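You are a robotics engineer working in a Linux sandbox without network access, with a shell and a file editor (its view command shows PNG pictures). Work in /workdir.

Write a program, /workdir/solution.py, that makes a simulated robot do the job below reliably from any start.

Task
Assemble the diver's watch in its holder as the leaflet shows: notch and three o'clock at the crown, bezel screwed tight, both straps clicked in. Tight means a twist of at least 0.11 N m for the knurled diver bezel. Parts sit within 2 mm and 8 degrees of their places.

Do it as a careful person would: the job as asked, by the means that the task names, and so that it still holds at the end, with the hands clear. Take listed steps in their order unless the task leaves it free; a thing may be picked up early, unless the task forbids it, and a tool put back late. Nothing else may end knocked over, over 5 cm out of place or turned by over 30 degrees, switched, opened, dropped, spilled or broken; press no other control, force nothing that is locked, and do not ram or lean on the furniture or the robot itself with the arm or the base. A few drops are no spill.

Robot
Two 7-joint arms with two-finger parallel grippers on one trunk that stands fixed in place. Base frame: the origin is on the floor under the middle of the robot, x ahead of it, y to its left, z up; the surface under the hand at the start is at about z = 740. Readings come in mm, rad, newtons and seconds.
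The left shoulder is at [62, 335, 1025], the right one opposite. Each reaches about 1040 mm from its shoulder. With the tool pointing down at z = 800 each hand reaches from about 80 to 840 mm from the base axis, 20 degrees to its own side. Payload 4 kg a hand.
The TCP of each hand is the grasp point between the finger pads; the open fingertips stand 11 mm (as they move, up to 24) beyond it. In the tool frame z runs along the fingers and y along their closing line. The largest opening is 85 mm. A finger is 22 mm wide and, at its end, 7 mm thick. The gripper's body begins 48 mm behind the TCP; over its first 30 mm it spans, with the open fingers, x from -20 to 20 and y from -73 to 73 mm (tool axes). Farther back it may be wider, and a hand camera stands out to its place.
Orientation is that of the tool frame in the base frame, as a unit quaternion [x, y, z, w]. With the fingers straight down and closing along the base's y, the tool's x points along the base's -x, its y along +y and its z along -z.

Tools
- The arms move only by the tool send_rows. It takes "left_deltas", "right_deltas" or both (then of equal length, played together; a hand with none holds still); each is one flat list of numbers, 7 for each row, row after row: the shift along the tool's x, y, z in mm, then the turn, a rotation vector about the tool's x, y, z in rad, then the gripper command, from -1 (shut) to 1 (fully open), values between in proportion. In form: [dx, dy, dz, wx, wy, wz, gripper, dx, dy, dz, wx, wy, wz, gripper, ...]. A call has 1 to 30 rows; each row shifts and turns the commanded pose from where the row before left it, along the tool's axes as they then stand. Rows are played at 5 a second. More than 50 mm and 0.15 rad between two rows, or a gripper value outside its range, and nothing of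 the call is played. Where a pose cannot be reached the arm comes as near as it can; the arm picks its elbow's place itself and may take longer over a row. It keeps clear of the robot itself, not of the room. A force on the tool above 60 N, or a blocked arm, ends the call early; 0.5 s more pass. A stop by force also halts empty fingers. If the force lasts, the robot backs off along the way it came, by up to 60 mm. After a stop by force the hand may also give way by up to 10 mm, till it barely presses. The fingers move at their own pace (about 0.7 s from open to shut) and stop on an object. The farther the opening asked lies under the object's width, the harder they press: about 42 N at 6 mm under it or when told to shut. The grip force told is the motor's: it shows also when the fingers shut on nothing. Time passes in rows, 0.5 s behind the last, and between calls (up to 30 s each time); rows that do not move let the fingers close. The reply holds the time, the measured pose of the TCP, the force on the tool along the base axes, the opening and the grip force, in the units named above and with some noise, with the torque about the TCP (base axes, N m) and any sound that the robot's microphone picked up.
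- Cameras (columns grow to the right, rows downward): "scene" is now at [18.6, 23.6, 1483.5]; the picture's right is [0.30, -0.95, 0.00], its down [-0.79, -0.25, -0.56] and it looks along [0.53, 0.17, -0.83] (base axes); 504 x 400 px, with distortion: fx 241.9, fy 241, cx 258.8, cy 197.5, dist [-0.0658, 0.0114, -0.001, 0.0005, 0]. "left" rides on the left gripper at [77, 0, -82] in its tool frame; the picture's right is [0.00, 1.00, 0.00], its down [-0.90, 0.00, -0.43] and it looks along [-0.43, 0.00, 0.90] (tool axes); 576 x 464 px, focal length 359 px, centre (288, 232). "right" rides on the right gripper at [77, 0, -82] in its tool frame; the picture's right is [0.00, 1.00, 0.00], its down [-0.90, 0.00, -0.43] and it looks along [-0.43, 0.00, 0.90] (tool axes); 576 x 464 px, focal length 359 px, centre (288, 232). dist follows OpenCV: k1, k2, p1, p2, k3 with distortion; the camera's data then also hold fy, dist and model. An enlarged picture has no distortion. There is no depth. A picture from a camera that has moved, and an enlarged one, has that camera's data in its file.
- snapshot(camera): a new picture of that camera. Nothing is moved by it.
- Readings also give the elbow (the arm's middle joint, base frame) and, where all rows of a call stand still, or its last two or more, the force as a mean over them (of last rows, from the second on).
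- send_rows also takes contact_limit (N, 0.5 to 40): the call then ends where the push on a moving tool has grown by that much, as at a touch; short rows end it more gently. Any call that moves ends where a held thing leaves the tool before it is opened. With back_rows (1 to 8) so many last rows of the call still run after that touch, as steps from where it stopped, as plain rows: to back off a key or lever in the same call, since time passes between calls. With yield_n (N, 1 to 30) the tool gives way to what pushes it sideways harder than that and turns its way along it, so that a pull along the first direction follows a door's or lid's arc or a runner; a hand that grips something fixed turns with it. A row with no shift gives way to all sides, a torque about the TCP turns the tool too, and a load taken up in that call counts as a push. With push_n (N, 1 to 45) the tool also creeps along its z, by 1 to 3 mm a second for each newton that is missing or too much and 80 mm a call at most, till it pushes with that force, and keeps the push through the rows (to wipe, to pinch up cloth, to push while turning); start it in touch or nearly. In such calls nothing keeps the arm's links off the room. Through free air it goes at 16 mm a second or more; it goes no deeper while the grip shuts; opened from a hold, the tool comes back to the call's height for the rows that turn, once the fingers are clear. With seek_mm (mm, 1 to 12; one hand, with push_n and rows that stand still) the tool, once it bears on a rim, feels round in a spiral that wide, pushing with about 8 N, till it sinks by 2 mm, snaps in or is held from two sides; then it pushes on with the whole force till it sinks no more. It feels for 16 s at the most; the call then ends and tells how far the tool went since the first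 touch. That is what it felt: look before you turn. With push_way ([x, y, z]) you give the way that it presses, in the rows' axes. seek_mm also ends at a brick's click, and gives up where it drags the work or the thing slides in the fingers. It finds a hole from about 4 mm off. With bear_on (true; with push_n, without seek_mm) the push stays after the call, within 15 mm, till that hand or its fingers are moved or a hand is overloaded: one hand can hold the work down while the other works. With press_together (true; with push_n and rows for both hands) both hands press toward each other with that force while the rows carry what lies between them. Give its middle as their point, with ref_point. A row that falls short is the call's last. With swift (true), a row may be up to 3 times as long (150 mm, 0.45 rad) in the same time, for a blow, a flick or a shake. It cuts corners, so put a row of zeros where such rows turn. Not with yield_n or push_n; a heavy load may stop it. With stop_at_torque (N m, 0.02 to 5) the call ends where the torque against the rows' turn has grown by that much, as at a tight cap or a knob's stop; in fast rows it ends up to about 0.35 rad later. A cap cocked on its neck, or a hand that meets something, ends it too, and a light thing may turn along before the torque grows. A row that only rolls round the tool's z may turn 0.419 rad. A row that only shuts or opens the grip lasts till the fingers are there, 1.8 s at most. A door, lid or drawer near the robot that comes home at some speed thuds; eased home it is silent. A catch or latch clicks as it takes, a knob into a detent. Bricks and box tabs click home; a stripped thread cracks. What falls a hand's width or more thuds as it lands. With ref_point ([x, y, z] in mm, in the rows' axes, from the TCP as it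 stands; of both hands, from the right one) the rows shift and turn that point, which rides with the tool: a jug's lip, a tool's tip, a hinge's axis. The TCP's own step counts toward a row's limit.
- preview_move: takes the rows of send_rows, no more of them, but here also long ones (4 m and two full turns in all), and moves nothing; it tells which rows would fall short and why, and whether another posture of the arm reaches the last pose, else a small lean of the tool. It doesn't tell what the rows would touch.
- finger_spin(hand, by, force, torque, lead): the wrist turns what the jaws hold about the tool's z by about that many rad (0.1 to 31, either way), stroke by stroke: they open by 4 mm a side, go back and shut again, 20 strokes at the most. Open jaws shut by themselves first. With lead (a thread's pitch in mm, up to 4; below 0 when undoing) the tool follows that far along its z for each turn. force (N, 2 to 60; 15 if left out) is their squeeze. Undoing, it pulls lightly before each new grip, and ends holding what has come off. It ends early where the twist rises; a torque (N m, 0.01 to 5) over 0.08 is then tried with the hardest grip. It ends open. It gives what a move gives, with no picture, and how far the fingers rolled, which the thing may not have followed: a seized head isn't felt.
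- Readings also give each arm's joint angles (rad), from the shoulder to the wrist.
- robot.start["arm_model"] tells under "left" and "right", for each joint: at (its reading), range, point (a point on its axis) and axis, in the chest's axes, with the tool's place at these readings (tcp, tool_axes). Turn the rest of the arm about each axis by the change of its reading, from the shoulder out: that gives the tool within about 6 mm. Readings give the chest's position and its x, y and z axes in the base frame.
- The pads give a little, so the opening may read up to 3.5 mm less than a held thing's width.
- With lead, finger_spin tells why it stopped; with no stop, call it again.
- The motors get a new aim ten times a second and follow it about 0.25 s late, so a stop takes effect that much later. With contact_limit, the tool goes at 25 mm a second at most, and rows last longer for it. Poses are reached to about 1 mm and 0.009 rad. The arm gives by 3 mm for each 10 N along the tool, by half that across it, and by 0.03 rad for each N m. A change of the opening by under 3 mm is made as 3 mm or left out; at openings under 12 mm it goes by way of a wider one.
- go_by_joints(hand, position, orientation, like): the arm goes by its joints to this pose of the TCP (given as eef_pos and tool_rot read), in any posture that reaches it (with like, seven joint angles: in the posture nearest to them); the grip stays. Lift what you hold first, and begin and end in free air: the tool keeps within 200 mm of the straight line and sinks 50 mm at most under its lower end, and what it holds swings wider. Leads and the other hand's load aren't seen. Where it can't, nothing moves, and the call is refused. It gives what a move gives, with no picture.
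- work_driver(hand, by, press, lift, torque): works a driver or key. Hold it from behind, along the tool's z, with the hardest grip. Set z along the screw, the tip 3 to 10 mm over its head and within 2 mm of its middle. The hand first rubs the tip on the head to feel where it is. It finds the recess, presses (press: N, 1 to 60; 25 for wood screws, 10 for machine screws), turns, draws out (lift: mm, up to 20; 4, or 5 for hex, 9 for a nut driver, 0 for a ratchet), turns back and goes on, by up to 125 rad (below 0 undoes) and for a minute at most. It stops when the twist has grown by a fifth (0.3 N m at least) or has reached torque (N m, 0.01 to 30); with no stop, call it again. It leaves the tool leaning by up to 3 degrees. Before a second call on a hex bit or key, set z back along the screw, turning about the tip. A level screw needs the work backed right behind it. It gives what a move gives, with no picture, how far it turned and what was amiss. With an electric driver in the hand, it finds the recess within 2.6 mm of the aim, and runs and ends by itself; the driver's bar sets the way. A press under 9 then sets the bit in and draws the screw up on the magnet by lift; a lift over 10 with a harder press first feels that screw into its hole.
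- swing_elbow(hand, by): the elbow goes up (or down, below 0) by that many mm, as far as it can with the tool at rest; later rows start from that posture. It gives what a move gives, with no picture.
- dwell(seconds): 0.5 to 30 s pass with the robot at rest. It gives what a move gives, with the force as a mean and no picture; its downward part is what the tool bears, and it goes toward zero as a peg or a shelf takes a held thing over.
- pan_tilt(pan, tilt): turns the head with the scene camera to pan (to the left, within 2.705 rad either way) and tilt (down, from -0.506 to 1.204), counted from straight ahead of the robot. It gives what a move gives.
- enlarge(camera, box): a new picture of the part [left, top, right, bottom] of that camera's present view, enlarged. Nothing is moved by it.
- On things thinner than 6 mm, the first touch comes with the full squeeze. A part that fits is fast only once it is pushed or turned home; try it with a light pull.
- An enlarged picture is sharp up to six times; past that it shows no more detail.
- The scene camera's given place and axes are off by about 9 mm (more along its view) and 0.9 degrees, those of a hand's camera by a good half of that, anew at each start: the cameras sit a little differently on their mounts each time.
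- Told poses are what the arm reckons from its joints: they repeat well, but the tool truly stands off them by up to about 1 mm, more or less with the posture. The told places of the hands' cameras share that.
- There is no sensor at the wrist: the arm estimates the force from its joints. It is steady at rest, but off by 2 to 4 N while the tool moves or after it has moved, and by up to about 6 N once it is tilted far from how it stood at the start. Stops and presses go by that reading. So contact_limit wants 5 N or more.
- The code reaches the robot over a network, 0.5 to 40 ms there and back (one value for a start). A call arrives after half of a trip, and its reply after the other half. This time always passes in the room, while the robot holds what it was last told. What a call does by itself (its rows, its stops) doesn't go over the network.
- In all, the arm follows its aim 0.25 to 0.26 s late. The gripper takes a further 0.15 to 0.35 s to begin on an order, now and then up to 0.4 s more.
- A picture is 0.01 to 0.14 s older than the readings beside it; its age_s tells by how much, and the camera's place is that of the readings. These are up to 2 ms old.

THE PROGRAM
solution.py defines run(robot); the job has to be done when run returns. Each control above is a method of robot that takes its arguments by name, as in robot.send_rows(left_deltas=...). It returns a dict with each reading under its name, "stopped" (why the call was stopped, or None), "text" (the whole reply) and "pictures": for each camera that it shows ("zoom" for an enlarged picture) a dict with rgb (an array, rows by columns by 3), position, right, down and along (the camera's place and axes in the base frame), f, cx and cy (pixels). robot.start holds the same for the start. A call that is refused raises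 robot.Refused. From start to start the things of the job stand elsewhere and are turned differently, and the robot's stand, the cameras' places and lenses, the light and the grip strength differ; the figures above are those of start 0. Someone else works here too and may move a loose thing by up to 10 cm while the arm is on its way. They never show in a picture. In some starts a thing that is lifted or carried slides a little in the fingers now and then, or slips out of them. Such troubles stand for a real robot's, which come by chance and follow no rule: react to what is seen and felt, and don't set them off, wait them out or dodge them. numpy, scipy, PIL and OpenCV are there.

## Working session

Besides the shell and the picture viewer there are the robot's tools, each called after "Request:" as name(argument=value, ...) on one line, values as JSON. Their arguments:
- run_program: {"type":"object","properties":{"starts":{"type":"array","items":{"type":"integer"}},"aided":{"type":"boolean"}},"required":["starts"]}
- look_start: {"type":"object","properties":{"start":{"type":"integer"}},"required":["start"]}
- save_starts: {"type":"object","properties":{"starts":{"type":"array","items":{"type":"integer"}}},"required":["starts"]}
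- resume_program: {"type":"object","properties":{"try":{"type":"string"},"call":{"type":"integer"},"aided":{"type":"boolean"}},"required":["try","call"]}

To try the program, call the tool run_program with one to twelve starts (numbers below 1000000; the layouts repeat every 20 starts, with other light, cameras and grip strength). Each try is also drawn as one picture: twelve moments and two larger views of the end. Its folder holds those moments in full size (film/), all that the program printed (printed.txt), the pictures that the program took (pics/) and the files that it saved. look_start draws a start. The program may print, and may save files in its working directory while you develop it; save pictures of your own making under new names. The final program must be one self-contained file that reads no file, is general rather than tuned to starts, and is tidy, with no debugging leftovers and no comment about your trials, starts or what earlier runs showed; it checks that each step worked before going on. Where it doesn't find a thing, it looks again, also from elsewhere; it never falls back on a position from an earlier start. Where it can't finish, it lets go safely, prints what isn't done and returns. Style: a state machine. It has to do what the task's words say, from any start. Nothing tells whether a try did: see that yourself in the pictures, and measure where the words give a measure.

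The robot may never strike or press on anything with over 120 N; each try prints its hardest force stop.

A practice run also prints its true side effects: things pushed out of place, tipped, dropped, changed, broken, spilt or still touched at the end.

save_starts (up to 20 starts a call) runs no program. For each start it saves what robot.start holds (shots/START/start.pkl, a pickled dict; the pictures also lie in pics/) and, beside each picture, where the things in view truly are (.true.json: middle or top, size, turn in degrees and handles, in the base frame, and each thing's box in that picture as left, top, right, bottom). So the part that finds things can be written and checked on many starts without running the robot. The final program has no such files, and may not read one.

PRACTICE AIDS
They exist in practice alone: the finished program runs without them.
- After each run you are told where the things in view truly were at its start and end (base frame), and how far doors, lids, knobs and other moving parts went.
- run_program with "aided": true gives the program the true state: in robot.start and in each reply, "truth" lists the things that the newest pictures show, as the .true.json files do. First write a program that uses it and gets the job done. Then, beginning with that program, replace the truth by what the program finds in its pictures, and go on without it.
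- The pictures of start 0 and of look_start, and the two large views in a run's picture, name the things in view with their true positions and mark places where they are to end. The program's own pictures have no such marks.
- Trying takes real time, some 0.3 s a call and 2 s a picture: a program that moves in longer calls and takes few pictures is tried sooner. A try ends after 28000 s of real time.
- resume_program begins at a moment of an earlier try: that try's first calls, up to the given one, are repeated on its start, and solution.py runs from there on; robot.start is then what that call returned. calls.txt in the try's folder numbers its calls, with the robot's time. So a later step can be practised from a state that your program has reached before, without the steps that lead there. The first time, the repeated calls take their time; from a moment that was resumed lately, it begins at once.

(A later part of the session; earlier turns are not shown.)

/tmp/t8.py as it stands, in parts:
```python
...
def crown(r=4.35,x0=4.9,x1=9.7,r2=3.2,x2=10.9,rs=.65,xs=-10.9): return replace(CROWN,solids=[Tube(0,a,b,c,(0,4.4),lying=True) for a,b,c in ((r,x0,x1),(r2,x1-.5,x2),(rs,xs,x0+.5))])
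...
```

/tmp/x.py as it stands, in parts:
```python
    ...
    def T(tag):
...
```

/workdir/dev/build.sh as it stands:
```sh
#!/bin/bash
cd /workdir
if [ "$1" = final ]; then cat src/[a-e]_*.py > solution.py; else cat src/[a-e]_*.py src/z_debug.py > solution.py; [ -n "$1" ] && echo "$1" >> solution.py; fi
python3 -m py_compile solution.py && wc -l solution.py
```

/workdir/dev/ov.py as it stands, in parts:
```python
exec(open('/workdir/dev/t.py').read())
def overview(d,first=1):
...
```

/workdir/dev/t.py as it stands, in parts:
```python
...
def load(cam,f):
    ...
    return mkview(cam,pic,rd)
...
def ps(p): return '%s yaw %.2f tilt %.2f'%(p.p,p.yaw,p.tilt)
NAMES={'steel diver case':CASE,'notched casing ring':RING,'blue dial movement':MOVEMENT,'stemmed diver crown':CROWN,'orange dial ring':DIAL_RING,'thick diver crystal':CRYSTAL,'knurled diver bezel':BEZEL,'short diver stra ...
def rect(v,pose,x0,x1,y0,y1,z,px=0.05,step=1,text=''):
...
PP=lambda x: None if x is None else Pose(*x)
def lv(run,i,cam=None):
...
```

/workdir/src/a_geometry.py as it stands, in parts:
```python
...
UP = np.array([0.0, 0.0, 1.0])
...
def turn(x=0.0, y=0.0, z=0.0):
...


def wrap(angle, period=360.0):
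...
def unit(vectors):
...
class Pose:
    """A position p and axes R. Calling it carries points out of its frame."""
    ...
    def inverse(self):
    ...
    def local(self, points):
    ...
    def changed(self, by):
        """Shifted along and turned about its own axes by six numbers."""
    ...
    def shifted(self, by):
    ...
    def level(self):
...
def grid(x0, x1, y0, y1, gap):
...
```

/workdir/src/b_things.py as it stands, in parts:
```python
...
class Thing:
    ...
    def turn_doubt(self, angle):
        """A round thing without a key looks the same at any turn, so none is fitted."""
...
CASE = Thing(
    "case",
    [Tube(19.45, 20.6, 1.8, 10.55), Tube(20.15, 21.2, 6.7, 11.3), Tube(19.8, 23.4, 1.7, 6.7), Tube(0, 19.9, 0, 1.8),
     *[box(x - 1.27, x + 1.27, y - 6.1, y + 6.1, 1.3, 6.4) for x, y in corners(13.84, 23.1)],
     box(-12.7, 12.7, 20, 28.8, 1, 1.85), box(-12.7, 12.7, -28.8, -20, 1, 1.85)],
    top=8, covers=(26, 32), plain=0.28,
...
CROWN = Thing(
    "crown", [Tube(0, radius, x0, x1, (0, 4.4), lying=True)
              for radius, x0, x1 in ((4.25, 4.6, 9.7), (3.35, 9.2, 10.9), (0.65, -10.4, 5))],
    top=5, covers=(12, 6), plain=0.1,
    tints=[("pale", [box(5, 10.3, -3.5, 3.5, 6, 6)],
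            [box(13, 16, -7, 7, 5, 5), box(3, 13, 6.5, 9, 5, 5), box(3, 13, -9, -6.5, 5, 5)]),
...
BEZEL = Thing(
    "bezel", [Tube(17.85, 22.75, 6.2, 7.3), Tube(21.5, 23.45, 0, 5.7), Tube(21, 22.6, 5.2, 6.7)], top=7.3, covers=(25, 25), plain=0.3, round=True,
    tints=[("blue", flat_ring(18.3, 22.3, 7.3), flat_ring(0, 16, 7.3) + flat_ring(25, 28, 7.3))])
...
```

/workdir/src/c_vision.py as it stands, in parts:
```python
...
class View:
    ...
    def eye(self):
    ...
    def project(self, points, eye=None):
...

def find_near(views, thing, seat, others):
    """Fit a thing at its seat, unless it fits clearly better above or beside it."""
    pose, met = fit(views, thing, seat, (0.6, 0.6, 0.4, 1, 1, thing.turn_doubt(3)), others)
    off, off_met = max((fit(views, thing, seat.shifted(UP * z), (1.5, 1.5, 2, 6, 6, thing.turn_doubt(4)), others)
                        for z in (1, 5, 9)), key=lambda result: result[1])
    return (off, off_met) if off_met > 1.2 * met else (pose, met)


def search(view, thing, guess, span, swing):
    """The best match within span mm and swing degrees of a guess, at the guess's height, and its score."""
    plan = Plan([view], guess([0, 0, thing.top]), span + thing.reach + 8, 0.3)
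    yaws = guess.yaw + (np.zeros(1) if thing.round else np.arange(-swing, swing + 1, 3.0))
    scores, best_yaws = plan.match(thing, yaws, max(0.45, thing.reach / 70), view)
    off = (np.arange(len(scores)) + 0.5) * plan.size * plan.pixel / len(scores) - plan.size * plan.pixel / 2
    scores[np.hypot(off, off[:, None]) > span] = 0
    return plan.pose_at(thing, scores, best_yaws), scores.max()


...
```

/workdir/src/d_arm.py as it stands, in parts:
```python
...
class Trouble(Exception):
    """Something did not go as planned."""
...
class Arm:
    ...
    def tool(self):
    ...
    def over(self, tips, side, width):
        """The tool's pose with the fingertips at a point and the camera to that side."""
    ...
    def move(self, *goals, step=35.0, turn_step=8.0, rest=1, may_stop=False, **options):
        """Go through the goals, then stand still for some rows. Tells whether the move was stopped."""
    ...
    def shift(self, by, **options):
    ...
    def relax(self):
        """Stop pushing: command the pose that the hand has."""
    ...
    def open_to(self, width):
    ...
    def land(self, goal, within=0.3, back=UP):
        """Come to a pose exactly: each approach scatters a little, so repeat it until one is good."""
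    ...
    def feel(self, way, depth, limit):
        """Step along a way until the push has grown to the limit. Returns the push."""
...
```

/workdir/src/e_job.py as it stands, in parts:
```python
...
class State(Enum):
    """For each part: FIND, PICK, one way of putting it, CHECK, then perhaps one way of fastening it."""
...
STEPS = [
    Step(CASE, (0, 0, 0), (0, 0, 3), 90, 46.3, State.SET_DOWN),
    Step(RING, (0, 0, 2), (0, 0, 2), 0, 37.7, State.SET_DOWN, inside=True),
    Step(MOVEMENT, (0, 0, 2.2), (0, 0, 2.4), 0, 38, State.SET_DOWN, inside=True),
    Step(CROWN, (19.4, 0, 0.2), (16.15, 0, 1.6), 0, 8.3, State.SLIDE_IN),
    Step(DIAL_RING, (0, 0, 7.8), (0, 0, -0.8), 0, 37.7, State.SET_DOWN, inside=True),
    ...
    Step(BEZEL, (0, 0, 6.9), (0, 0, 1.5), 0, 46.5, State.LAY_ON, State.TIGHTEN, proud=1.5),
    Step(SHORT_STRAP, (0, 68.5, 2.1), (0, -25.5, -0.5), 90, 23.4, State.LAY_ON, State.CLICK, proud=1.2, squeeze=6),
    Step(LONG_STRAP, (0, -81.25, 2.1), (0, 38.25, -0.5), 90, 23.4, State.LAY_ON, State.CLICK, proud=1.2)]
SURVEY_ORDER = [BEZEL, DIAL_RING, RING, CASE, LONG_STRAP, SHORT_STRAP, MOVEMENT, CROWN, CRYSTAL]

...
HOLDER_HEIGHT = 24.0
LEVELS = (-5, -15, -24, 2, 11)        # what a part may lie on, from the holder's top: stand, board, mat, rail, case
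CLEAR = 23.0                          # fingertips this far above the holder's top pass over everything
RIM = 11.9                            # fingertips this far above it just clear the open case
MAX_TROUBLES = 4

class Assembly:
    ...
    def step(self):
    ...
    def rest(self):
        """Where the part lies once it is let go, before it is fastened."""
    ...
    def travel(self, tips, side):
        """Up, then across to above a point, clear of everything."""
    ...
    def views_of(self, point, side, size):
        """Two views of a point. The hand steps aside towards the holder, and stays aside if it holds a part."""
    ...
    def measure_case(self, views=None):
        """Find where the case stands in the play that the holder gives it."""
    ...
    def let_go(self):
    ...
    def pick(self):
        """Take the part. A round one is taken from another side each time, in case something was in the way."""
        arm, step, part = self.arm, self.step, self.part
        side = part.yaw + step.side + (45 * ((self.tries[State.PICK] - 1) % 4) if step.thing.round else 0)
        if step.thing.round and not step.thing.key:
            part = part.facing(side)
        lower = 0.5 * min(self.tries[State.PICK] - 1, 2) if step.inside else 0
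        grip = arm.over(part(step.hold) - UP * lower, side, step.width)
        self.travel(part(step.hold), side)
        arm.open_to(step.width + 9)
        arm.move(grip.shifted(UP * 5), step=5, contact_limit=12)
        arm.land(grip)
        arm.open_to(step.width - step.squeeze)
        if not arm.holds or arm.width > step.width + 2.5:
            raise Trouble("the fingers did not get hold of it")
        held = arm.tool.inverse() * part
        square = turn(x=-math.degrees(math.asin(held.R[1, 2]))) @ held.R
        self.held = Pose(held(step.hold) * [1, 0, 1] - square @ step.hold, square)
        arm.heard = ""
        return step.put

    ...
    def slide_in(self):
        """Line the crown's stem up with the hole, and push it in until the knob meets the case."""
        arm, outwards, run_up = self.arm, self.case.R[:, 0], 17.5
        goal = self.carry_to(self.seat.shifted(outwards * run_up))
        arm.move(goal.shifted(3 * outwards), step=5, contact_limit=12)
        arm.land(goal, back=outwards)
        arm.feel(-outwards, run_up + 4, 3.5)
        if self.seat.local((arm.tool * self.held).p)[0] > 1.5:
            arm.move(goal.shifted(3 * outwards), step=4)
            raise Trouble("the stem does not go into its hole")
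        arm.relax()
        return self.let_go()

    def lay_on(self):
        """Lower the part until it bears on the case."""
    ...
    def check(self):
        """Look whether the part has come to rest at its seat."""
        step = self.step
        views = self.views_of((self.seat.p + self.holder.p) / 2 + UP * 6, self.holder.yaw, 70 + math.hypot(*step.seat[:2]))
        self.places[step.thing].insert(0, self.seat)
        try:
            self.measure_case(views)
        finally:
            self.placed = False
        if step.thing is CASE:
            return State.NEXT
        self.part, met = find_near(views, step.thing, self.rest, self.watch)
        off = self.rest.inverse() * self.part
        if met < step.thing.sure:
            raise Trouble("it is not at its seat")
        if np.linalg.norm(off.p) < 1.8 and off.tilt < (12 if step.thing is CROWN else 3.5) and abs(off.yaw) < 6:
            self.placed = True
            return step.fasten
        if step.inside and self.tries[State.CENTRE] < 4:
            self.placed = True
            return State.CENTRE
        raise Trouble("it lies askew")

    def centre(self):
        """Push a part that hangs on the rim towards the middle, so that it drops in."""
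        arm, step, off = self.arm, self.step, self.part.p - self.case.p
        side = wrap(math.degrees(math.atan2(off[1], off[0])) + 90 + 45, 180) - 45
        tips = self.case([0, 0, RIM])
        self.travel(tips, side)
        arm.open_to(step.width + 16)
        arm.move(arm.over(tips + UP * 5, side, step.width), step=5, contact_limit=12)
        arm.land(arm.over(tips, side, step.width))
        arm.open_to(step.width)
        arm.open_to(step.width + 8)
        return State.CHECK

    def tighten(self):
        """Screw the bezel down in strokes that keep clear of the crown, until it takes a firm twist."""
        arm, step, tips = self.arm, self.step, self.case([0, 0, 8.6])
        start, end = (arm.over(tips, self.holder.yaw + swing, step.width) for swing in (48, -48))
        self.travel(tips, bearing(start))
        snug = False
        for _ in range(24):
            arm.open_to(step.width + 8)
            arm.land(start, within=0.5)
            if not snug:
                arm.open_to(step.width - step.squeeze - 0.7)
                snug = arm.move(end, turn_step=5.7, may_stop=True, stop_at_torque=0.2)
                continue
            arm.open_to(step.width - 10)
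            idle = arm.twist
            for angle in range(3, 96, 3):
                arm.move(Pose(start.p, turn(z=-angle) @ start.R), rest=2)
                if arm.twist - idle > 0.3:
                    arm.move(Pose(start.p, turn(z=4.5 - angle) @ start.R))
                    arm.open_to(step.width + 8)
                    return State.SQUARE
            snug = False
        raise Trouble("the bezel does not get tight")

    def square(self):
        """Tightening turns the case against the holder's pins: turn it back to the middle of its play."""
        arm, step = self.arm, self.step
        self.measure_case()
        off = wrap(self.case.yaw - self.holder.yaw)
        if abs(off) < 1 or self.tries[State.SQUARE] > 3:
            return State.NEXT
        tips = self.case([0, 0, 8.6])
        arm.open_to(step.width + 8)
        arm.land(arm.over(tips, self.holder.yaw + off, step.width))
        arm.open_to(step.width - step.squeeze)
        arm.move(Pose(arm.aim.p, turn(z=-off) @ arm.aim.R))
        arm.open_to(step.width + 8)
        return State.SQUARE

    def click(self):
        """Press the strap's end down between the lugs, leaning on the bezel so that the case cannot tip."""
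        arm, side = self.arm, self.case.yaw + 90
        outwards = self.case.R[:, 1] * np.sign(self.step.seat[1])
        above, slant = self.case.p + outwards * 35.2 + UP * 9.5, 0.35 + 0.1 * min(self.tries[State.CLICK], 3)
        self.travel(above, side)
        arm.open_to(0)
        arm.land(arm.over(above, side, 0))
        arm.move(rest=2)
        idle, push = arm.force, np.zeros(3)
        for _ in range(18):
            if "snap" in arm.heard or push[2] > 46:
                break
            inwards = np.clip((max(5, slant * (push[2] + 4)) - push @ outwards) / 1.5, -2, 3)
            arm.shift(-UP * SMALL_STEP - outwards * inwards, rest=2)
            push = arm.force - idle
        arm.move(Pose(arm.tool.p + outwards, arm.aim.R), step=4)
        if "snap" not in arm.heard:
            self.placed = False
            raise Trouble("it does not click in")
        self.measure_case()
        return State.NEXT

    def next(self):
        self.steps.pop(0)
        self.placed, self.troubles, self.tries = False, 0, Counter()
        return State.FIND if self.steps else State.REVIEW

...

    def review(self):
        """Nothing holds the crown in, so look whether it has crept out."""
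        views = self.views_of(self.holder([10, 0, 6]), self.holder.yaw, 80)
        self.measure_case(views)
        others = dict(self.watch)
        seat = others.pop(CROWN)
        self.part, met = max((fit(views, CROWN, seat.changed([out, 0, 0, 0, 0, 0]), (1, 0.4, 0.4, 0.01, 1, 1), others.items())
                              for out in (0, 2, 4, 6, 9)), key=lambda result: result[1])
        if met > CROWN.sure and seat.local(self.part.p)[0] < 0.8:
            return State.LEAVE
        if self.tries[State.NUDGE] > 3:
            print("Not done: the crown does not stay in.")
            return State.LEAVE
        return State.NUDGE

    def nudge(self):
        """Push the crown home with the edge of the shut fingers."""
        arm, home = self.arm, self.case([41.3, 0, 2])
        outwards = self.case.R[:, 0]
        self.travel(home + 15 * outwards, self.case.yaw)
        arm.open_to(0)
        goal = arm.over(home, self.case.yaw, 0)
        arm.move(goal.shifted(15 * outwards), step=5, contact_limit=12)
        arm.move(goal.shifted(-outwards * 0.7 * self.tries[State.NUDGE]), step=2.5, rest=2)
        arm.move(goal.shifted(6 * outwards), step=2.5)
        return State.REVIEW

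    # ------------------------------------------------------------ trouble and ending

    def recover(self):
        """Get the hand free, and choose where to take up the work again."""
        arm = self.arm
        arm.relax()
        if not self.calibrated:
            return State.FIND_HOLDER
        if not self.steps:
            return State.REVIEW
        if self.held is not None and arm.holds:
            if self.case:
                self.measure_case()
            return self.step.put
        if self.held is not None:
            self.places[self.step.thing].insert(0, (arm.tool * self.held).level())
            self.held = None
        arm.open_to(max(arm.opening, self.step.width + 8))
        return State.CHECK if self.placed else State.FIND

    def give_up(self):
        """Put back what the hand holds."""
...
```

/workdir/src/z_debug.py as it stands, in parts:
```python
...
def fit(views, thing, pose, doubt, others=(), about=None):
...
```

View /tmp/m.png

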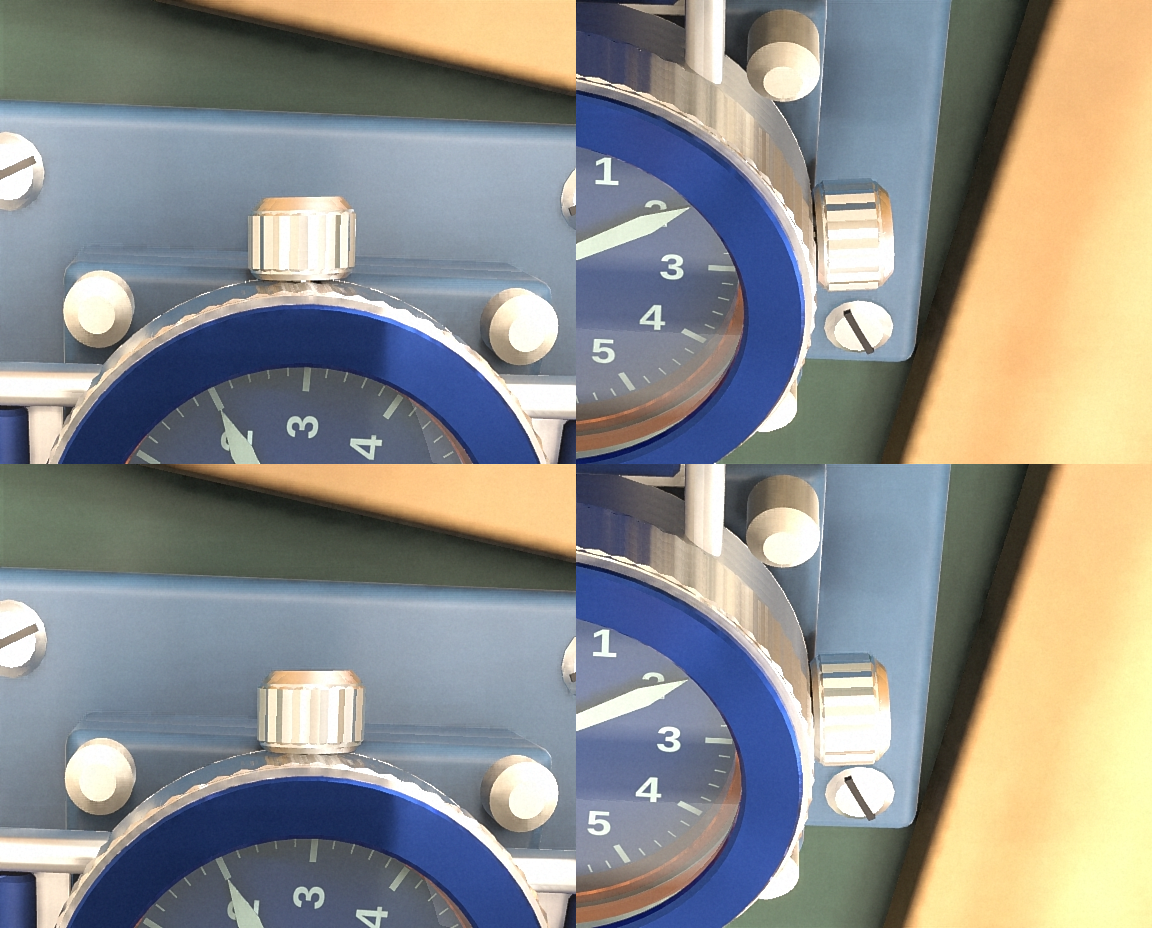

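```bash
cd /workdir; cat > /tmp/e.py <<'E'
exec(open('/workdir/dev/t.py').read())
def knurl_axis(views, crown):
    planes = []
    for view in views:
        middle = crown([7.15, 0, 4.4])
        sight = unit(view.eye.p - middle)
        along, round_ = grid(-1.5, 1.5, -1, 1, 0.05)
        across = unit(np.cross(sight, crown.R[:, 0]))
        points = middle + np.outer(along, crown.R[:, 0]) + 4.25 * (np.outer(np.sin(round_), across) + np.outer(np.cos(round_), np.cross(crown.R[:, 0], across)))
        xx, xy, yy = cv2.remap(view.structure, np.float32(view.project(points))[None], None, cv2.INTER_LINEAR)[0].T
        w = 1 / (xx + yy + 100)
        angle = math.atan2(2 * xy @ w, (xx - yy) @ w) / 2
        planes.append(np.cross(sight, view.eye.R @ [-math.sin(angle), math.cos(angle), 0]))
    axis = unit(np.cross(*planes)) @ crown.R
    return axis * np.sign(axis[0])
for i in range(1,30,4):
    vs=[lv('034',i),lv('034',i+1)]; d=vs[0].d; H=PP(d['holder']); C=PP(d['case'])
    tr=d['truth']['stemmed diver crown']; 
    c=H*Pose((19.4,0,.2)); 
    best=max((fit(vs,CROWN,c.changed([o,y,0,0,0,0]),(1,1,.4,.01,3,2),[(CASE,H),(BEZEL,H.shifted(UP*6.9))]) for o in (0,2) for y in (0,2)),key=lambda r:r[1])
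    a=H.R.T@best[0].level().R@knurl_axis(vs,best[0].level())
    print(i,tr[:3],'| fit',ps(H.inverse()*best[0]),'%.2f'%best[1],'| knurl yaw %.1f tilt %.1f'%(np.degrees(a[1]),-np.degrees(a[2])))
E
python3 /tmp/e.py
```

```text
1 ([522.0, 135.0, 768.0], -90.0, 9) | fit [20.31  2.23  0.3 ] yaw 1.05 tilt 0.46 0.34 | knurl yaw 0.5 tilt 3.1
5 ([521.0, 136.0, 768.0], -87.0, 9) | fit [18.69  1.61 -0.03] yaw 2.41 tilt 1.85 0.32 | knurl yaw 3.4 tilt 3.5
9 ([520.0, 136.0, 768.0], -86.0, 9) | fit [18.55  0.05  0.23] yaw 1.18 tilt 1.48 0.29 | knurl yaw 3.3 tilt 4.2
13 ([520.0, 137.0, 768.0], -88.0, 3) | fit [17.93  0.79 -0.12] yaw 1.87 tilt 2.63 0.31 | knurl yaw 2.9 tilt 2.4
17 ([520.0, 137.0, 768.0], -88.0, 3) | fit [17.96  0.56  0.16] yaw 1.26 tilt 2.65 0.34 | knurl yaw 2.7 tilt 3.1
21 ([520.0, 137.0, 768.0], -88.0, 4) | fit [18.89 -0.5   0.2 ] yaw 0.44 tilt 2.87 0.31 | knurl yaw 2.1 tilt 2.9
25 ([520.0, 136.0, 768.0], -88.0, 5) | fit [18.57  0.34  0.04] yaw 1.50 tilt 2.43 0.33 | knurl yaw 2.3 tilt 3.9
29 ([520.0, 137.0, 768.0], -87.0, 3) | fit [18.39 -0.02  0.27] yaw 0.30 tilt 1.94 0.24 | knurl yaw 3.0 tilt 2.5
```

```bash
cd /workdir; grep "^X\|T stemmed" runs/034*/log.txt | sed 's/  */ /g' | cut -c1-75 | grep -v side | head -70; python3 - <<'E'
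import json,glob
for f in glob.glob('/workdir/shots/0/pics/*.true.json'):
    for t in json.load(open(f)):
        if 'crown' in t['name']: print(t)
E
```

```text
 T stemmed diver crown [522.0, 135.0, 768.0] -90.0 9 [763.0, 774.0]
 T stemmed diver crown [522.0, 136.0, 768.0] -87.0 9 [763.0, 774.0]
 T stemmed diver crown [521.0, 136.0, 768.0] -87.0 8 [763.0, 773.0]
 T stemmed diver crown [521.0, 137.0, 768.0] -88.0 7 [764.0, 773.0]
X pushed (2, 2, 2.5) 4.0 v 3 crown [521.0, 137.0, 768.0] -88.0 7 case [520.
 T stemmed diver crown [521.0, 136.0, 768.0] -87.0 9 [763.0, 774.0]
X back v 4 crown [521.0, 136.0, 768.0] -87.0 9 case [521.0, 156.0, 770.0] -
 T stemmed diver crown [521.0, 136.0, 768.0] -86.0 8 [763.0, 773.0]
 T stemmed diver crown [520.0, 137.0, 768.0] -88.0 7 [763.0, 773.0]
X pushed (5, 2, 2.5) 7.3 v 7 crown [520.0, 137.0, 768.0] -88.0 7 case [520.
 T stemmed diver crown [520.0, 136.0, 768.0] -86.0 9 [763.0, 774.0]
X back v 8 crown [520.0, 136.0, 768.0] -86.0 9 case [520.0, 156.0, 770.0] -
 T stemmed diver crown [520.0, 137.0, 768.0] -88.0 3 [764.0, 773.0]
 T stemmed diver crown [520.0, 137.0, 768.0] -88.0 2 [764.0, 773.0]
 T stemmed diver crown [520.0, 137.0, 768.0] -88.0 3 [764.0, 773.0]
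X pushed (5, 2, 0.4) 7.6 v 11 crown [520.0, 137.0, 768.0] -88.0 3 case [520
X back v 12 crown [520.0, 137.0, 768.0] -88.0 3 case [520.0, 156.0, 770.0] 
 T stemmed diver crown [520.0, 137.0, 768.0] -87.0 0 [764.0, 773.0]
 T stemmed diver crown [520.0, 137.0, 768.0] -89.0 2 [764.0, 773.0]
 T stemmed diver crown [520.0, 137.0, 768.0] -88.0 1 [764.0, 773.0]
 T stemmed diver crown [520.0, 137.0, 769.0] -88.0 2 [764.0, 774.0]
 T stemmed diver crown [520.0, 137.0, 769.0] -89.0 3 [764.0, 774.0]
X pushed (10, 2, 0.4) 12.0 v 15 crown [520.0, 137.0, 769.0] -89.0 3 case [5
 T stemmed diver crown [520.0, 137.0, 768.0] -88.0 3 [764.0, 773.0]
X back v 16 crown [520.0, 137.0, 768.0] -88.0 3 case [520.0, 156.0, 770.0] 
 T stemmed diver crown [520.0, 137.0, 768.0] -88.0 1 [764.0, 773.0]
 T stemmed diver crown [520.0, 137.0, 768.0] -89.0 2 [764.0, 773.0]
 T stemmed diver crown [520.0, 137.0, 769.0] -90.0 3 [764.0, 774.0]
X pushed (5, 5.5, 0.4) 6.9 v 19 crown [520.0, 137.0, 769.0] -90.0 3 case [5
 T stemmed diver crown [520.0, 137.0, 768.0] -88.0 4 [764.0, 773.0]
X back v 20 crown [520.0, 137.0, 768.0] -88.0 4 case [520.0, 156.0, 770.0] 
 T stemmed diver crown [520.0, 137.0, 768.0] -88.0 1 [764.0, 773.0]
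 T stemmed diver crown [520.0, 137.0, 769.0] -89.0 2 [764.0, 773.0]
X pushed (5, 5.5, 2.5) 6.3 v 23 crown [520.0, 137.0, 769.0] -89.0 2 case [5
 T stemmed diver crown [520.0, 136.0, 768.0] -88.0 5 [763.0, 774.0]
X back v 24 crown [520.0, 136.0, 768.0] -88.0 5 case [520.0, 156.0, 770.0] 
 T stemmed diver crown [520.0, 137.0, 768.0] -88.0 2 [764.0, 773.0]
 T stemmed diver crown [520.0, 137.0, 768.0] -87.0 2 [764.0, 773.0]
 T stemmed diver crown [520.0, 137.0, 768.0] -88.0 2 [764.0, 773.0]
X pushed (5, -1, 0.4) 5.4 v 27 crown [520.0, 137.0, 768.0] -88.0 2 case [52
 T stemmed diver crown [520.0, 137.0, 768.0] -87.0 3 [764.0, 773.0]
X back v 28 crown [520.0, 137.0, 768.0] -87.0 3 case [520.0, 156.0, 770.0] 
X 30s v 31 crown [520.0, 137.0, 768.0] -87.0 3 case [520.0, 156.0, 770.0] -
X 60s v 32 crown [520.0, 137.0, 768.0] -87.0 3 case [520.0, 156.0, 770.0] -Traceback (most recent call last):
  File "<stdin>", line 4, in <module>
TypeError: string indices must be integers, not 'str'
```

```bash
cd /workdir; python3 - <<'E'
p='src/c_vision.py'; s=open(p).read()
old=s[s.index('def find_near('):s.index('def search(')]
new='''def find_near(views, thing, seat, way, others):
    """Fit a thing at its seat, unless it fits clearly better on its way there."""
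    pose, met = fit(views, thing, seat, (0.6, 0.6, 0.4, 1, 1, thing.turn_doubt(3)), others)
    off, off_met = max((fit(views, thing, seat * Pose(np.multiply(way, by)), (1.5, 1.5, 2, 6, 6, thing.turn_doubt(4)), others)
                        for by in (1, 5, 9)), key=lambda result: result[1])
    return (off, off_met) if off_met > 1.25 * met else (pose, met)


'''
s=s.replace(old,new)
open(p,'w').write(s)

p='src/b_things.py'; s=open(p).read()
s=s.replace("top=5, covers=(12, 6), plain=0.1,","top=5, covers=(12, 6), plain=0.1, sure=0.22,")
open(p,'w').write(s)

p='src/e_job.py'; s=open(p).read()
s=s.replace("0, 8.3, State.SLIDE_IN),","0, 8.3, State.SLIDE_IN, State.NUDGE),")
s=s.replace("(0, -25.5, -0.5)","(0, -25.5, -2)").replace("(0, 38.25, -0.5)","(0, 38.25, -2)")
s=s.replace("proud=1.2, squeeze=6)","proud=1.2, squeeze=5)").replace("State.CLICK, proud=1.2)]","State.CLICK, proud=1.2, squeeze=5)]")
s=s.replace("MAX_TROUBLES = 4","MAX_TROUBLES = 6")
s=s.replace('''LEVELS = (-5, -15, -24, 2, 11)        # what a part may lie on, from the holder's top: stand, board, mat, rail, case
''','''STAND, BOARD, MAT, RAIL = -5, -15, -24, 2       # what a part may lie on, from the holder's top
LEVELS = (STAND, BOARD, MAT, RAIL, 11)
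''')
s=s.replace('''        lower = 0.5 * min(self.tries[State.PICK] - 1, 2) if step.inside else 0
        grip = arm.over(part(step.hold) - UP * lower, side, step.width)
        self.travel(part(step.hold), side)
''','''        tips = part(step.hold) - UP * 0.5 * min(self.tries[State.PICK] - 1, 2)
        if part.p[2] < self.holder.p[2] + STAND - 4:
            tips[2] = max(tips[2], part.p[2] + 0.3)
        grip = arm.over(tips, side, step.width)
        self.travel(tips, side)
''')
old=s[s.index('        self.part, met = find_near('):s.index('    def centre(')]
new='''        self.part, met = find_near(views, step.thing, self.rest, (1, 0, 0) if step.thing is CROWN else UP, self.watch)
        off = self.rest.inverse() * self.part
        if met < step.thing.sure:
            raise Trouble("it is not at its seat")
        if step.thing is CROWN:
            self.placed = math.hypot(*off.p[1:]) < 3
        else:
            self.placed = np.linalg.norm(off.p) < (1.8 if step.inside else 2.5) and off.tilt < 3.5 and abs(off.yaw) < 6
        if self.placed:
            return step.fasten
        if step.inside and self.tries[State.CENTRE] < 4:
            self.placed = True
            return State.CENTRE
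        raise Trouble("it lies askew")

'''
s=s.replace(old,new)
old=s[s.index('    def square('):s.index('    def click(')]
new='''    def square(self):
        """Turn the watch back to the middle of the play that the holder gives it."""
        arm = self.arm
        self.measure_case()
        off = wrap(self.case.yaw - self.holder.yaw)
        if abs(off) < 0.7 or self.tries[State.SQUARE] > 3:
            return State.NEXT if self.steps else State.NUDGE
        tips = self.case([0, 0, BEZEL_GRIP])
        arm.open_to(BEZEL_WIDTH + 8)
        arm.land(arm.over(tips, self.holder.yaw + off, BEZEL_WIDTH))
        arm.open_to(BEZEL_WIDTH - 3)
        arm.move(Pose(arm.aim.p, turn(z=-off) @ arm.aim.R))
        arm.open_to(BEZEL_WIDTH + 8)
        return State.SQUARE

'''
s=s.replace(old,new)
s=s.replace("self.arm, self.step, self.case([0, 0, 8.6])","self.arm, self.step, self.case([0, 0, BEZEL_GRIP])")
s=s.replace("MAX_TROUBLES = 6","BEZEL_WIDTH, BEZEL_GRIP = 46.5, 8.6\nMAX_TROUBLES = 6")
s=s.replace("return State.FIND if self.steps else State.REVIEW","return State.FIND if self.steps else State.SQUARE")
old=s[s.index('    def review('):s.index('    # ------------------------------------------------------------ trouble and ending')]
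new='''    def nudge(self):
        """Push the crown home with the edge of the shut fingers, and draw back slowly so that it does not sag."""
        arm, outwards = self.arm, self.case.R[:, 0]
        home = self.case([CROWN_END + 11, 0, 2])
        self.travel(home + 14 * outwards, self.case.yaw)
        arm.open_to(0)
        goal = arm.over(home, self.case.yaw, 0)
        arm.move(goal.shifted(14 * outwards), step=5, contact_limit=12)
        arm.move(goal.shifted(3 * outwards), step=2.5)
        arm.feel(-outwards, 14, 5)
        out = self.holder.local(arm.tips)[0] - 11 - CROWN_END + CASE_PLAY
        arm.move(goal.shifted(3 * outwards), step=0.4, rest=2)
        if out < -3:
            self.steps, self.placed = self.steps or [CROWN_STEP], False
            raise Trouble("the crown is not in the case")
        if out > 1.5:
            raise Trouble("the crown does not go home")
        self.measure_case()
        return State.NEXT if self.steps else State.REVIEW

    def review(self):
        """Nothing holds the crown in, so look whether it has stayed."""
        views = self.views_of(self.holder([10, 0, 6]), self.holder.yaw, 80)
        self.measure_case(views)
        others = dict(self.watch)
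        seat = others.pop(CROWN)
        crown, met = find_near(views, CROWN, seat, (1, 0, 0), others.items())
        if met < CROWN.sure or np.linalg.norm(crown.p - seat.p) > 1.5:
            raise Trouble("the crown is not at its seat")
        print("The watch is assembled.")
        return State.LEAVE

'''
s=s.replace(old,new)
s=s.replace("BEZEL_WIDTH, BEZEL_GRIP = 46.5, 8.6\n","BEZEL_WIDTH, BEZEL_GRIP = 46.5, 8.6\nCROWN_END, CASE_PLAY = 30.3, 1.0\n")
s=s.replace("SURVEY_ORDER = [","CROWN_STEP = STEPS[3]\nSURVEY_ORDER = [")
s=s.replace('''        if not self.steps:
            return State.REVIEW
''','''        if not self.steps:
            return State.NUDGE
''')
s=s.replace('''        arm.relax()
        return self.let_go()

    def lay_on(''','''        arm.shift(outwards * ((arm.tool.p - arm.aim.p) @ outwards - 0.5), step=4)
        return self.let_go()

    def lay_on(''')
open(p,'w').write(s)
E
dev/build.sh
```

```text
1457 solution.py
```

Request:
run_program(starts=[2,3,4,5,8,10], aided=true)

```text
start 2: the program ran to its end; ended at 315 s after 248 calls; force stops 0; side effects: none; picture: runs/035_start2/film.png
truly, at the start (base frame, mm): steel diver case middle [537.0, 247.0, 765.0], turned -93.0 degrees; notched casing ring middle [502.0, 323.0, 761.0], turned -93.0 degrees; blue dial movement middle [444.0, 251.0, 763.0], turned -93.0 degrees; stemmed diver crown middle [571.0, 79.0, 763.0], turned -74.0 degrees; orange dial ring middle [393.0, 328.0, 760.0], turned -93.0 degrees; knurled diver bezel middle [592.0, 4.0, 763.0], turned -74.0 degrees; short diver strap middle [440.0, 35.0, 762.0], turned -74.0 degrees; long diver strap middle [457.0, -35.0, 761.0], turned -74.0 degrees; strap parts board middle [491.0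, 12.0, 752.0], turned -74.0 degrees; clock battery middle [407.0, -227.0, 761.0], turned -90.0 degrees; case parts board middle [451.0, 287.0, 750.0], turned -93.0 degrees; rubber shaft washer middle [407.0, -305.0, 760.0], turned -90.0 degrees; washer board middle [407.0, -315.0, 750.0], turned -90.0 degrees; blue dial pan middle [570.0, -330.0, 760.0], turned -90.0 degrees; dial rest middle [570.0, -330.0, 746.0], turned -90.0 degrees; brass shaft washer middle [407.0, -360.0, 760.0], turned -90.0 degrees
truly, at the end (base frame, mm): steel diver case middle [520.0, 156.0, 770.0], turned -90.0 degrees; notched casing ring middle [520.0, 156.0, 768.0], turned -90.0 degrees; blue dial movement middle [520.0, 156.0, 770.0], turned -90.0 degrees; stemmed diver crown middle [520.0, 136.0, 768.0], turned -90.0 degrees; orange dial ring middle [385.0, 474.0, 759.0], turned 81.0 degrees; knurled diver bezel middle [592.0, 4.0, 763.0], turned -74.0 degrees; short diver strap middle [440.0, 35.0, 762.0], turned -74.0 degrees; long diver strap middle [457.0, -35.0, 761.0], turned -74.0 degrees; case parts board middle [451.0, 287.0, 750.0], turned -93.0 degrees; strap parts board middle [491.0, 12.0, 752.0], turned -74.0 degrees; rubber shaft washer middle [407.0, -305.0, 760.0], turned -90.0 degrees; brass shaft washer middle [407.0, -360.0, 760.0], turned -90.0 degrees; knurled shaft nut middle [407.0, -415.0, 762.0], turned -90.0 degrees; washer board middle [407.0, -315.0, 750.0], turned -90.0 degrees; clock battery middle [407.0, -227.0, 761.0], turned -90.0 degrees; blue dial pan middle [570.0, -330.0, 760.0], turned -90.0 degrees
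PICK, dial ring: stopped in row 1 (left hand): the held thing left the tool; the commanded pose is now the measured one
The dial ring is nowhere to be seen.
Not done: dial ring, crystal, bezel, short strap, long strap

start 3: the program ran to its end; ended at 782 s after 550 calls; force stops 0; side effects: none; picture: runs/035_start3/film.png
truly, at the start (base frame, mm): steel diver case middle [619.0, 285.0, 765.0], turned -96.0 degrees; notched casing ring middle [588.0, 363.0, 761.0], turned -96.0 degrees; blue dial movement middle [526.0, 294.0, 763.0], turned -96.0 degrees; stemmed diver crown middle [608.0, 33.0, 763.0], turned -101.0 degrees; orange dial ring middle [479.0, 374.0, 760.0], turned -96.0 degrees; thick diver crystal middle [436.0, 303.0, 761.0], turned -96.0 degrees; knurled diver bezel middle [592.0, -43.0, 763.0], turned -101.0 degrees; short diver strap middle [472.0, 54.0, 762.0], turned -101.0 degrees; long diver strap middle [455.0, -16.0, 761.0], turned -101.0 degrees; case parts board middle [535.0, 330.0, 750.0], turned -96.0 degrees; strap parts board middle [506.0, 10.0, 752.0], turned -101.0 degrees; clock battery middle [407.0, -227.0, 761.0], turned -90.0 degrees; rubber shaft washer middle [407.0, -305.0, 760.0], turned -90.0 degrees; washer board middle [407.0, -315.0, 750.0], turned -90.0 degrees; leaflet middle [819.0, 226.0, 873.0], turned -84.0 degrees; brass shaft washer middle [407.0, -360.0, 760.0], turned -90.0 degrees
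truly, at the end (base frame, mm): steel diver case middle [519.0, 155.0, 770.0], turned -89.0 degrees; notched casing ring middle [519.0, 155.0, 768.0], turned -90.0 degrees; blue dial movement middle [519.0, 155.0, 769.0], turned -90.0 degrees; orange dial ring middle [519.0, 155.0, 773.0], turned -96.0 degrees; thick diver crystal middle [519.0, 156.0, 775.0], turned -98.0 degrees; knurled diver bezel middle [519.0, 155.0, 775.0], turned -129.0 degrees; short diver strap middle [588.0, 156.0, 769.0], turned -89.0 degrees; long diver strap middle [452.0, 35.0, 756.0], turned -89.0 degrees; strap parts board middle [506.0, 10.0, 752.0], turned -101.0 degrees; brass shaft washer middle [407.0, -360.0, 760.0], turned -90.0 degrees; rubber shaft washer middle [407.0, -305.0, 760.0], turned -90.0 degrees; knurled shaft nut middle [407.0, -415.0, 762.0], turned -90.0 degrees; washer board middle [407.0, -315.0, 750.0], turned -90.0 degrees; clock battery middle [407.0, -227.0, 761.0], turned -90.0 degrees; blue dial pan middle [570.0, -330.0, 760.0], turned -90.0 degrees; case parts board middle [535.0, 330.0, 750.0], turned -96.0 degrees
PICK, short strap: stopped in row 3 (left hand): the held thing left the tool; the commanded pose is now the measured one
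LAY_ON, long strap: stopped in row 5 (left hand): the held thing left the tool; the commanded pose is now the measured one
LAY_ON, long strap: stopped in row 5 (left hand): the held thing left the tool; the commanded pose is now the measured one
PICK, long strap: the hand does not get to its place
PICK, long strap: the hand does not get to its place
PICK, long strap: the hand does not get to its place
PICK, long strap: the hand does not get to its place
PICK, long strap: the hand does not get to its place
Not done: long strap

start 4: the program ran to its end; ended at 778 s after 579 calls; force stops 0; side effects: none; picture: runs/035_start4/film.png
truly, at the start (base frame, mm): steel diver case middle [665.0, 353.0, 765.0], turned -78.0 degrees; notched casing ring middle [612.0, 417.0, 761.0], turned -78.0 degrees; blue dial movement middle [574.0, 333.0, 763.0], turned -78.0 degrees; stemmed diver crown middle [627.0, 78.0, 763.0], turned -71.0 degrees; orange dial ring middle [504.0, 393.0, 760.0], turned -78.0 degrees; thick diver crystal middle [486.0, 314.0, 761.0], turned -78.0 degrees; knurled diver bezel middle [652.0, 5.0, 763.0], turned -71.0 degrees; short diver strap middle [498.0, 27.0, 762.0], turned -71.0 degrees; long diver strap middle [520.0, -41.0, 761.0], turned -71.0 degrees; strap parts board middle [550.0, 7.0, 752.0], turned -71.0 degrees; clock battery middle [457.0, -177.0, 761.0], turned -90.0 degrees; rubber shaft washer middle [457.0, -255.0, 760.0], turned -90.0 degrees; washer board middle [457.0, -265.0, 750.0], turned -90.0 degrees; case parts board middle [571.0, 369.0, 750.0], turned -78.0 degrees; brass shaft washer middle [457.0, -310.0, 760.0], turned -90.0 degrees; blue dial pan middle [620.0, -280.0, 760.0],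 turned -90.0 degrees
truly, at the end (base frame, mm): steel diver case middle [570.0, 206.0, 770.0], turned -90.0 degrees; notched casing ring middle [570.0, 206.0, 768.0], turned -89.0 degrees; blue dial movement middle [570.0, 206.0, 769.0], turned -92.0 degrees; stemmed diver crown middle [570.0, 186.0, 768.0], turned -90.0 degrees; orange dial ring middle [570.0, 206.0, 773.0], turned -78.0 degrees; thick diver crystal middle [570.0, 206.0, 775.0], turned -82.0 degrees; knurled diver bezel middle [570.0, 206.0, 775.0], turned -86.0 degrees; short diver strap middle [639.0, 208.0, 769.0], turned -88.0 degrees; long diver strap middle [489.0, 205.0, 768.0], turned -89.0 degrees; case parts board middle [571.0, 369.0, 750.0], turned -78.0 degrees; strap parts board middle [550.0, 7.0, 752.0], turned -71.0 degrees; knurled shaft nut middle [457.0, -365.0, 762.0], turned -90.0 degrees; brass shaft washer middle [457.0, -310.0, 760.0], turned -90.0 degrees; rubber shaft washer middle [457.0, -255.0, 760.0], turned -90.0 degrees; washer board middle [457.0, -265.0, 750.0], turned -90.0 degrees; clock battery middle [457.0, -177.0, 761.0], turned -90.0 degrees
PICK, short strap: the fingers did not get hold of it
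PICK, short strap: the fingers did not get hold of it
LAY_ON, long strap: stopped in row 5 (left hand): the held thing left the tool; the commanded pose is now the measured one
The watch is assembled.

start 5: the program ran to its end; ended at 768 s after 566 calls; force stops 0; side effects: none; picture: runs/035_start5/film.png
truly, at the start (base frame, mm): steel diver case middle [626.0, 299.0, 765.0], turned -85.0 degrees; notched casing ring middle [582.0, 370.0, 761.0], turned -85.0 degrees; blue dial movement middle [534.0, 291.0, 763.0], turned -85.0 degrees; stemmed diver crown middle [594.0, 49.0, 763.0], turned -90.0 degrees; orange dial ring middle [472.0, 360.0, 760.0], turned -85.0 degrees; thick diver crystal middle [444.0, 283.0, 761.0], turned -85.0 degrees; knurled diver bezel middle [595.0, -28.0, 763.0], turned -90.0 degrees; short diver strap middle [457.0, 43.0, 762.0], turned -90.0 degrees; long diver strap middle [455.0, -29.0, 761.0], turned -90.0 degrees; case parts board middle [535.0, 327.0, 750.0], turned -85.0 degrees; clock battery middle [407.0, -177.0, 761.0], turned -90.0 degrees; strap parts board middle [499.0, 8.0, 752.0], turned -90.0 degrees; rubber shaft washer middle [407.0, -255.0, 760.0], turned -90.0 degrees; washer board middle [407.0, -265.0, 750.0], turned -90.0 degrees; blue dial pan middle [570.0, -280.0, 760.0], turned -90.0 degrees; brass shaft washer middle [407.0, -310.0, 760.0], turned -90.0 degrees
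truly, at the end (base frame, mm): steel diver case middle [520.0, 206.0, 770.0], turned -89.0 degrees; notched casing ring middle [520.0, 206.0, 768.0], turned -90.0 degrees; blue dial movement middle [520.0, 206.0, 770.0], turned -89.0 degrees; orange dial ring middle [520.0, 206.0, 773.0], turned 179.0 degrees; thick diver crystal middle [520.0, 206.0, 775.0], turned -83.0 degrees; knurled diver bezel middle [520.0, 206.0, 775.0], turned -96.0 degrees; short diver strap middle [458.0, 44.0, 762.0], turned -89.0 degrees; long diver strap middle [455.0, -29.0, 761.0], turned -90.0 degrees; strap parts board middle [499.0, 8.0, 752.0], turned -90.0 degrees; clock battery middle [407.0, -177.0, 761.0], turned -90.0 degrees; knurled shaft nut middle [407.0, -365.0, 762.0], turned -90.0 degrees; brass shaft washer middle [407.0, -310.0, 760.0], turned -90.0 degrees; rubber shaft washer middle [407.0, -255.0, 760.0], turned -90.0 degrees; washer board middle [407.0, -265.0, 750.0], turned -90.0 degrees; blue dial pan middle [570.0, -280.0, 760.0], turned -90.0 degrees; dial rest middle [570.0, -280.0, 746.0], turned -90.0 degrees
PICK, dial ring: stopped in row 3 (left hand): the held thing left the tool; the commanded pose is now the measured one
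PICK, dial ring: the fingers did not get hold of it
PICK, dial ring: stopped in row 3 (left hand): the held thing left the tool; the commanded pose is now the measured one
PICK, dial ring: the hand does not get to its place
SET_DOWN, dial ring: it has slipped out of the fingers
PICK, dial ring: stopped in row 7 (left hand): the force on the tool changed by as much as was asked; the commanded pose now lies on the row's line, as far along as the tool got
PICK, short strap: the fingers did not get hold of it
PICK, short strap: the fingers did not get hold of it
PICK, short strap: the fingers did not get hold of it
PICK, short strap: the fingers did not get hold of it
PICK, short strap: stopped in row 3 (left hand): the held thing left the tool; the commanded pose is now the measured one
RECOVER, short strap: stopped in row 2 (left hand): the held thing left the tool; the commanded pose is now the measured one
PICK, short strap: the fingers did not get hold of it
Not done: short strap, long strap

start 8: the program ran to its end; ended at 447 s after 332 calls; force stops 0; side effects: none; picture: runs/035_start8/film.png
truly, at the start (base frame, mm): steel diver case middle [664.0, 270.0, 765.0], turned -90.0 degrees; notched casing ring middle [627.0, 344.0, 761.0], turned -90.0 degrees; blue dial movement middle [571.0, 270.0, 763.0], turned -90.0 degrees; stemmed diver crown middle [694.0, -19.0, 763.0], turned -113.0 degrees; orange dial ring middle [517.0, 344.0, 760.0], turned -90.0 degrees; thick diver crystal middle [481.0, 270.0, 761.0], turned -90.0 degrees; knurled diver bezel middle [663.0, -90.0, 763.0], turned -113.0 degrees; short diver strap middle [565.0, 31.0, 762.0], turned -113.0 degrees; long diver strap middle [534.0, -34.0, 761.0],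 turned -113.0 degrees; clock battery middle [507.0, -227.0, 761.0], turned -90.0 degrees; strap parts board middle [590.0, -19.0, 752.0], turned -113.0 degrees; case parts board middle [577.0, 306.0, 750.0], turned -90.0 degrees; rubber shaft washer middle [507.0, -305.0, 760.0], turned -90.0 degrees; washer board middle [507.0, -315.0, 750.0], turned -90.0 degrees; brass shaft washer middle [507.0, -360.0, 760.0], turned -90.0 degrees; blue dial pan middle [670.0, -330.0, 760.0], turned -90.0 degrees
truly, at the end (base frame, mm): steel diver case middle [620.0, 156.0, 770.0], turned -90.0 degrees; notched casing ring middle [620.0, 156.0, 768.0], turned -90.0 degrees; blue dial movement middle [620.0, 156.0, 770.0], turned -90.0 degrees; stemmed diver crown middle [620.0, 136.0, 768.0], turned -90.0 degrees; orange dial ring middle [574.0, 264.0, 750.0], turned -100.0 degrees; thick diver crystal middle [481.0, 270.0, 761.0], turned -90.0 degrees; knurled diver bezel middle [663.0, -90.0, 763.0], turned -113.0 degrees; short diver strap middle [565.0, 31.0, 762.0], turned -113.0 degrees; long diver strap middle [534.0, -34.0, 761.0], turned -113.0 degrees; case parts board middle [577.0, 305.0, 750.0], turned -90.0 degrees; brass shaft washer middle [507.0, -360.0, 760.0], turned -90.0 degrees; rubber shaft washer middle [507.0, -305.0, 760.0], turned -90.0 degrees; knurled shaft nut middle [507.0, -415.0, 762.0], turned -90.0 degrees; washer board middle [507.0, -315.0, 750.0], turned -90.0 degrees; clock battery middle [507.0, -227.0, 761.0], turned -90.0 degrees; strap parts board middle [590.0, -19.0, 752.0], turned -113.0 degrees
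SET_DOWN, dial ring: stopped in row 5 (left hand): the held thing left the tool; the commanded pose is now the measured one
PICK, dial ring: the fingers did not get hold of it
PICK, dial ring: the fingers did not get hold of it
PICK, dial ring: the fingers did not get hold of it
PICK, dial ring: the fingers did not get hold of it
PICK, dial ring: the fingers did not get hold of it
PICK, dial ring: the fingers did not get hold of it
Not done: dial ring, crystal, bezel, short strap, long strap

start 10: the program ran to its end; ended at 903 s after 674 calls; force stops 0; side effects: none; picture: runs/035_start10/film.png
truly, at the start (base frame, mm): steel diver case middle [679.0, 284.0, 765.0], turned -94.0 degrees; notched casing ring middle [647.0, 361.0, 761.0], turned -94.0 degrees; blue dial movement middle [586.0, 291.0, 763.0], turned -94.0 degrees; stemmed diver crown middle [692.0, 59.0, 763.0], turned -81.0 degrees; orange dial ring middle [537.0, 369.0, 760.0], turned -94.0 degrees; thick diver crystal middle [497.0, 298.0, 761.0], turned -94.0 degrees; knurled diver bezel middle [703.0, -18.0, 763.0], turned -81.0 degrees; short diver strap middle [557.0, 33.0, 762.0], turned -81.0 degrees; long diver strap middle [565.0, -39.0, 761.0], turned -81.0 degrees; case parts board middle [594.0, 327.0, 750.0], turned -94.0 degrees; clock battery middle [457.0, -227.0, 761.0], turned -90.0 degrees; strap parts board middle [604.0, 3.0, 752.0], turned -81.0 degrees; rubber shaft washer middle [457.0, -305.0, 760.0], turned -90.0 degrees; washer board middle [457.0, -315.0, 750.0], turned -90.0 degrees; brass shaft washer middle [457.0, -360.0, 760.0], turned -90.0 degrees
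truly, at the end (base frame, mm): steel diver case middle [570.0, 156.0, 770.0], turned -90.0 degrees; notched casing ring middle [570.0, 156.0, 768.0], turned -91.0 degrees; blue dial movement middle [570.0, 156.0, 769.0], turned -90.0 degrees; stemmed diver crown middle [570.0, 136.0, 768.0], turned -89.0 degrees; orange dial ring middle [570.0, 157.0, 773.0], turned -94.0 degrees; thick diver crystal middle [570.0, 157.0, 775.0], turned -97.0 degrees; knurled diver bezel middle [570.0, 156.0, 775.0], turned -177.0 degrees; short diver strap middle [639.0, 158.0, 769.0], turned -87.0 degrees; long diver strap middle [489.0, 155.0, 768.0], turned -89.0 degrees; strap parts board middle [604.0, 3.0, 752.0], turned -81.0 degrees; case parts board middle [594.0, 327.0, 750.0], turned -94.0 degrees; brass shaft washer middle [457.0, -360.0, 760.0], turned -90.0 degrees; rubber shaft washer middle [457.0, -305.0, 760.0], turned -90.0 degrees; knurled shaft nut middle [457.0, -415.0, 762.0], turned -90.0 degrees; washer board middle [457.0, -315.0, 750.0], turned -90.0 degrees; clock battery middle [457.0, -227.0, 761.0], turned -90.0 degrees
SET_DOWN, casing ring: stopped in row 6 (left hand): the held thing left the tool; the commanded pose is now the measured one
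PICK, casing ring: the hand does not get to its place
PICK, casing ring: the hand does not get to its place
PICK, casing ring: the hand does not get to its place
The watch is assembled.
```

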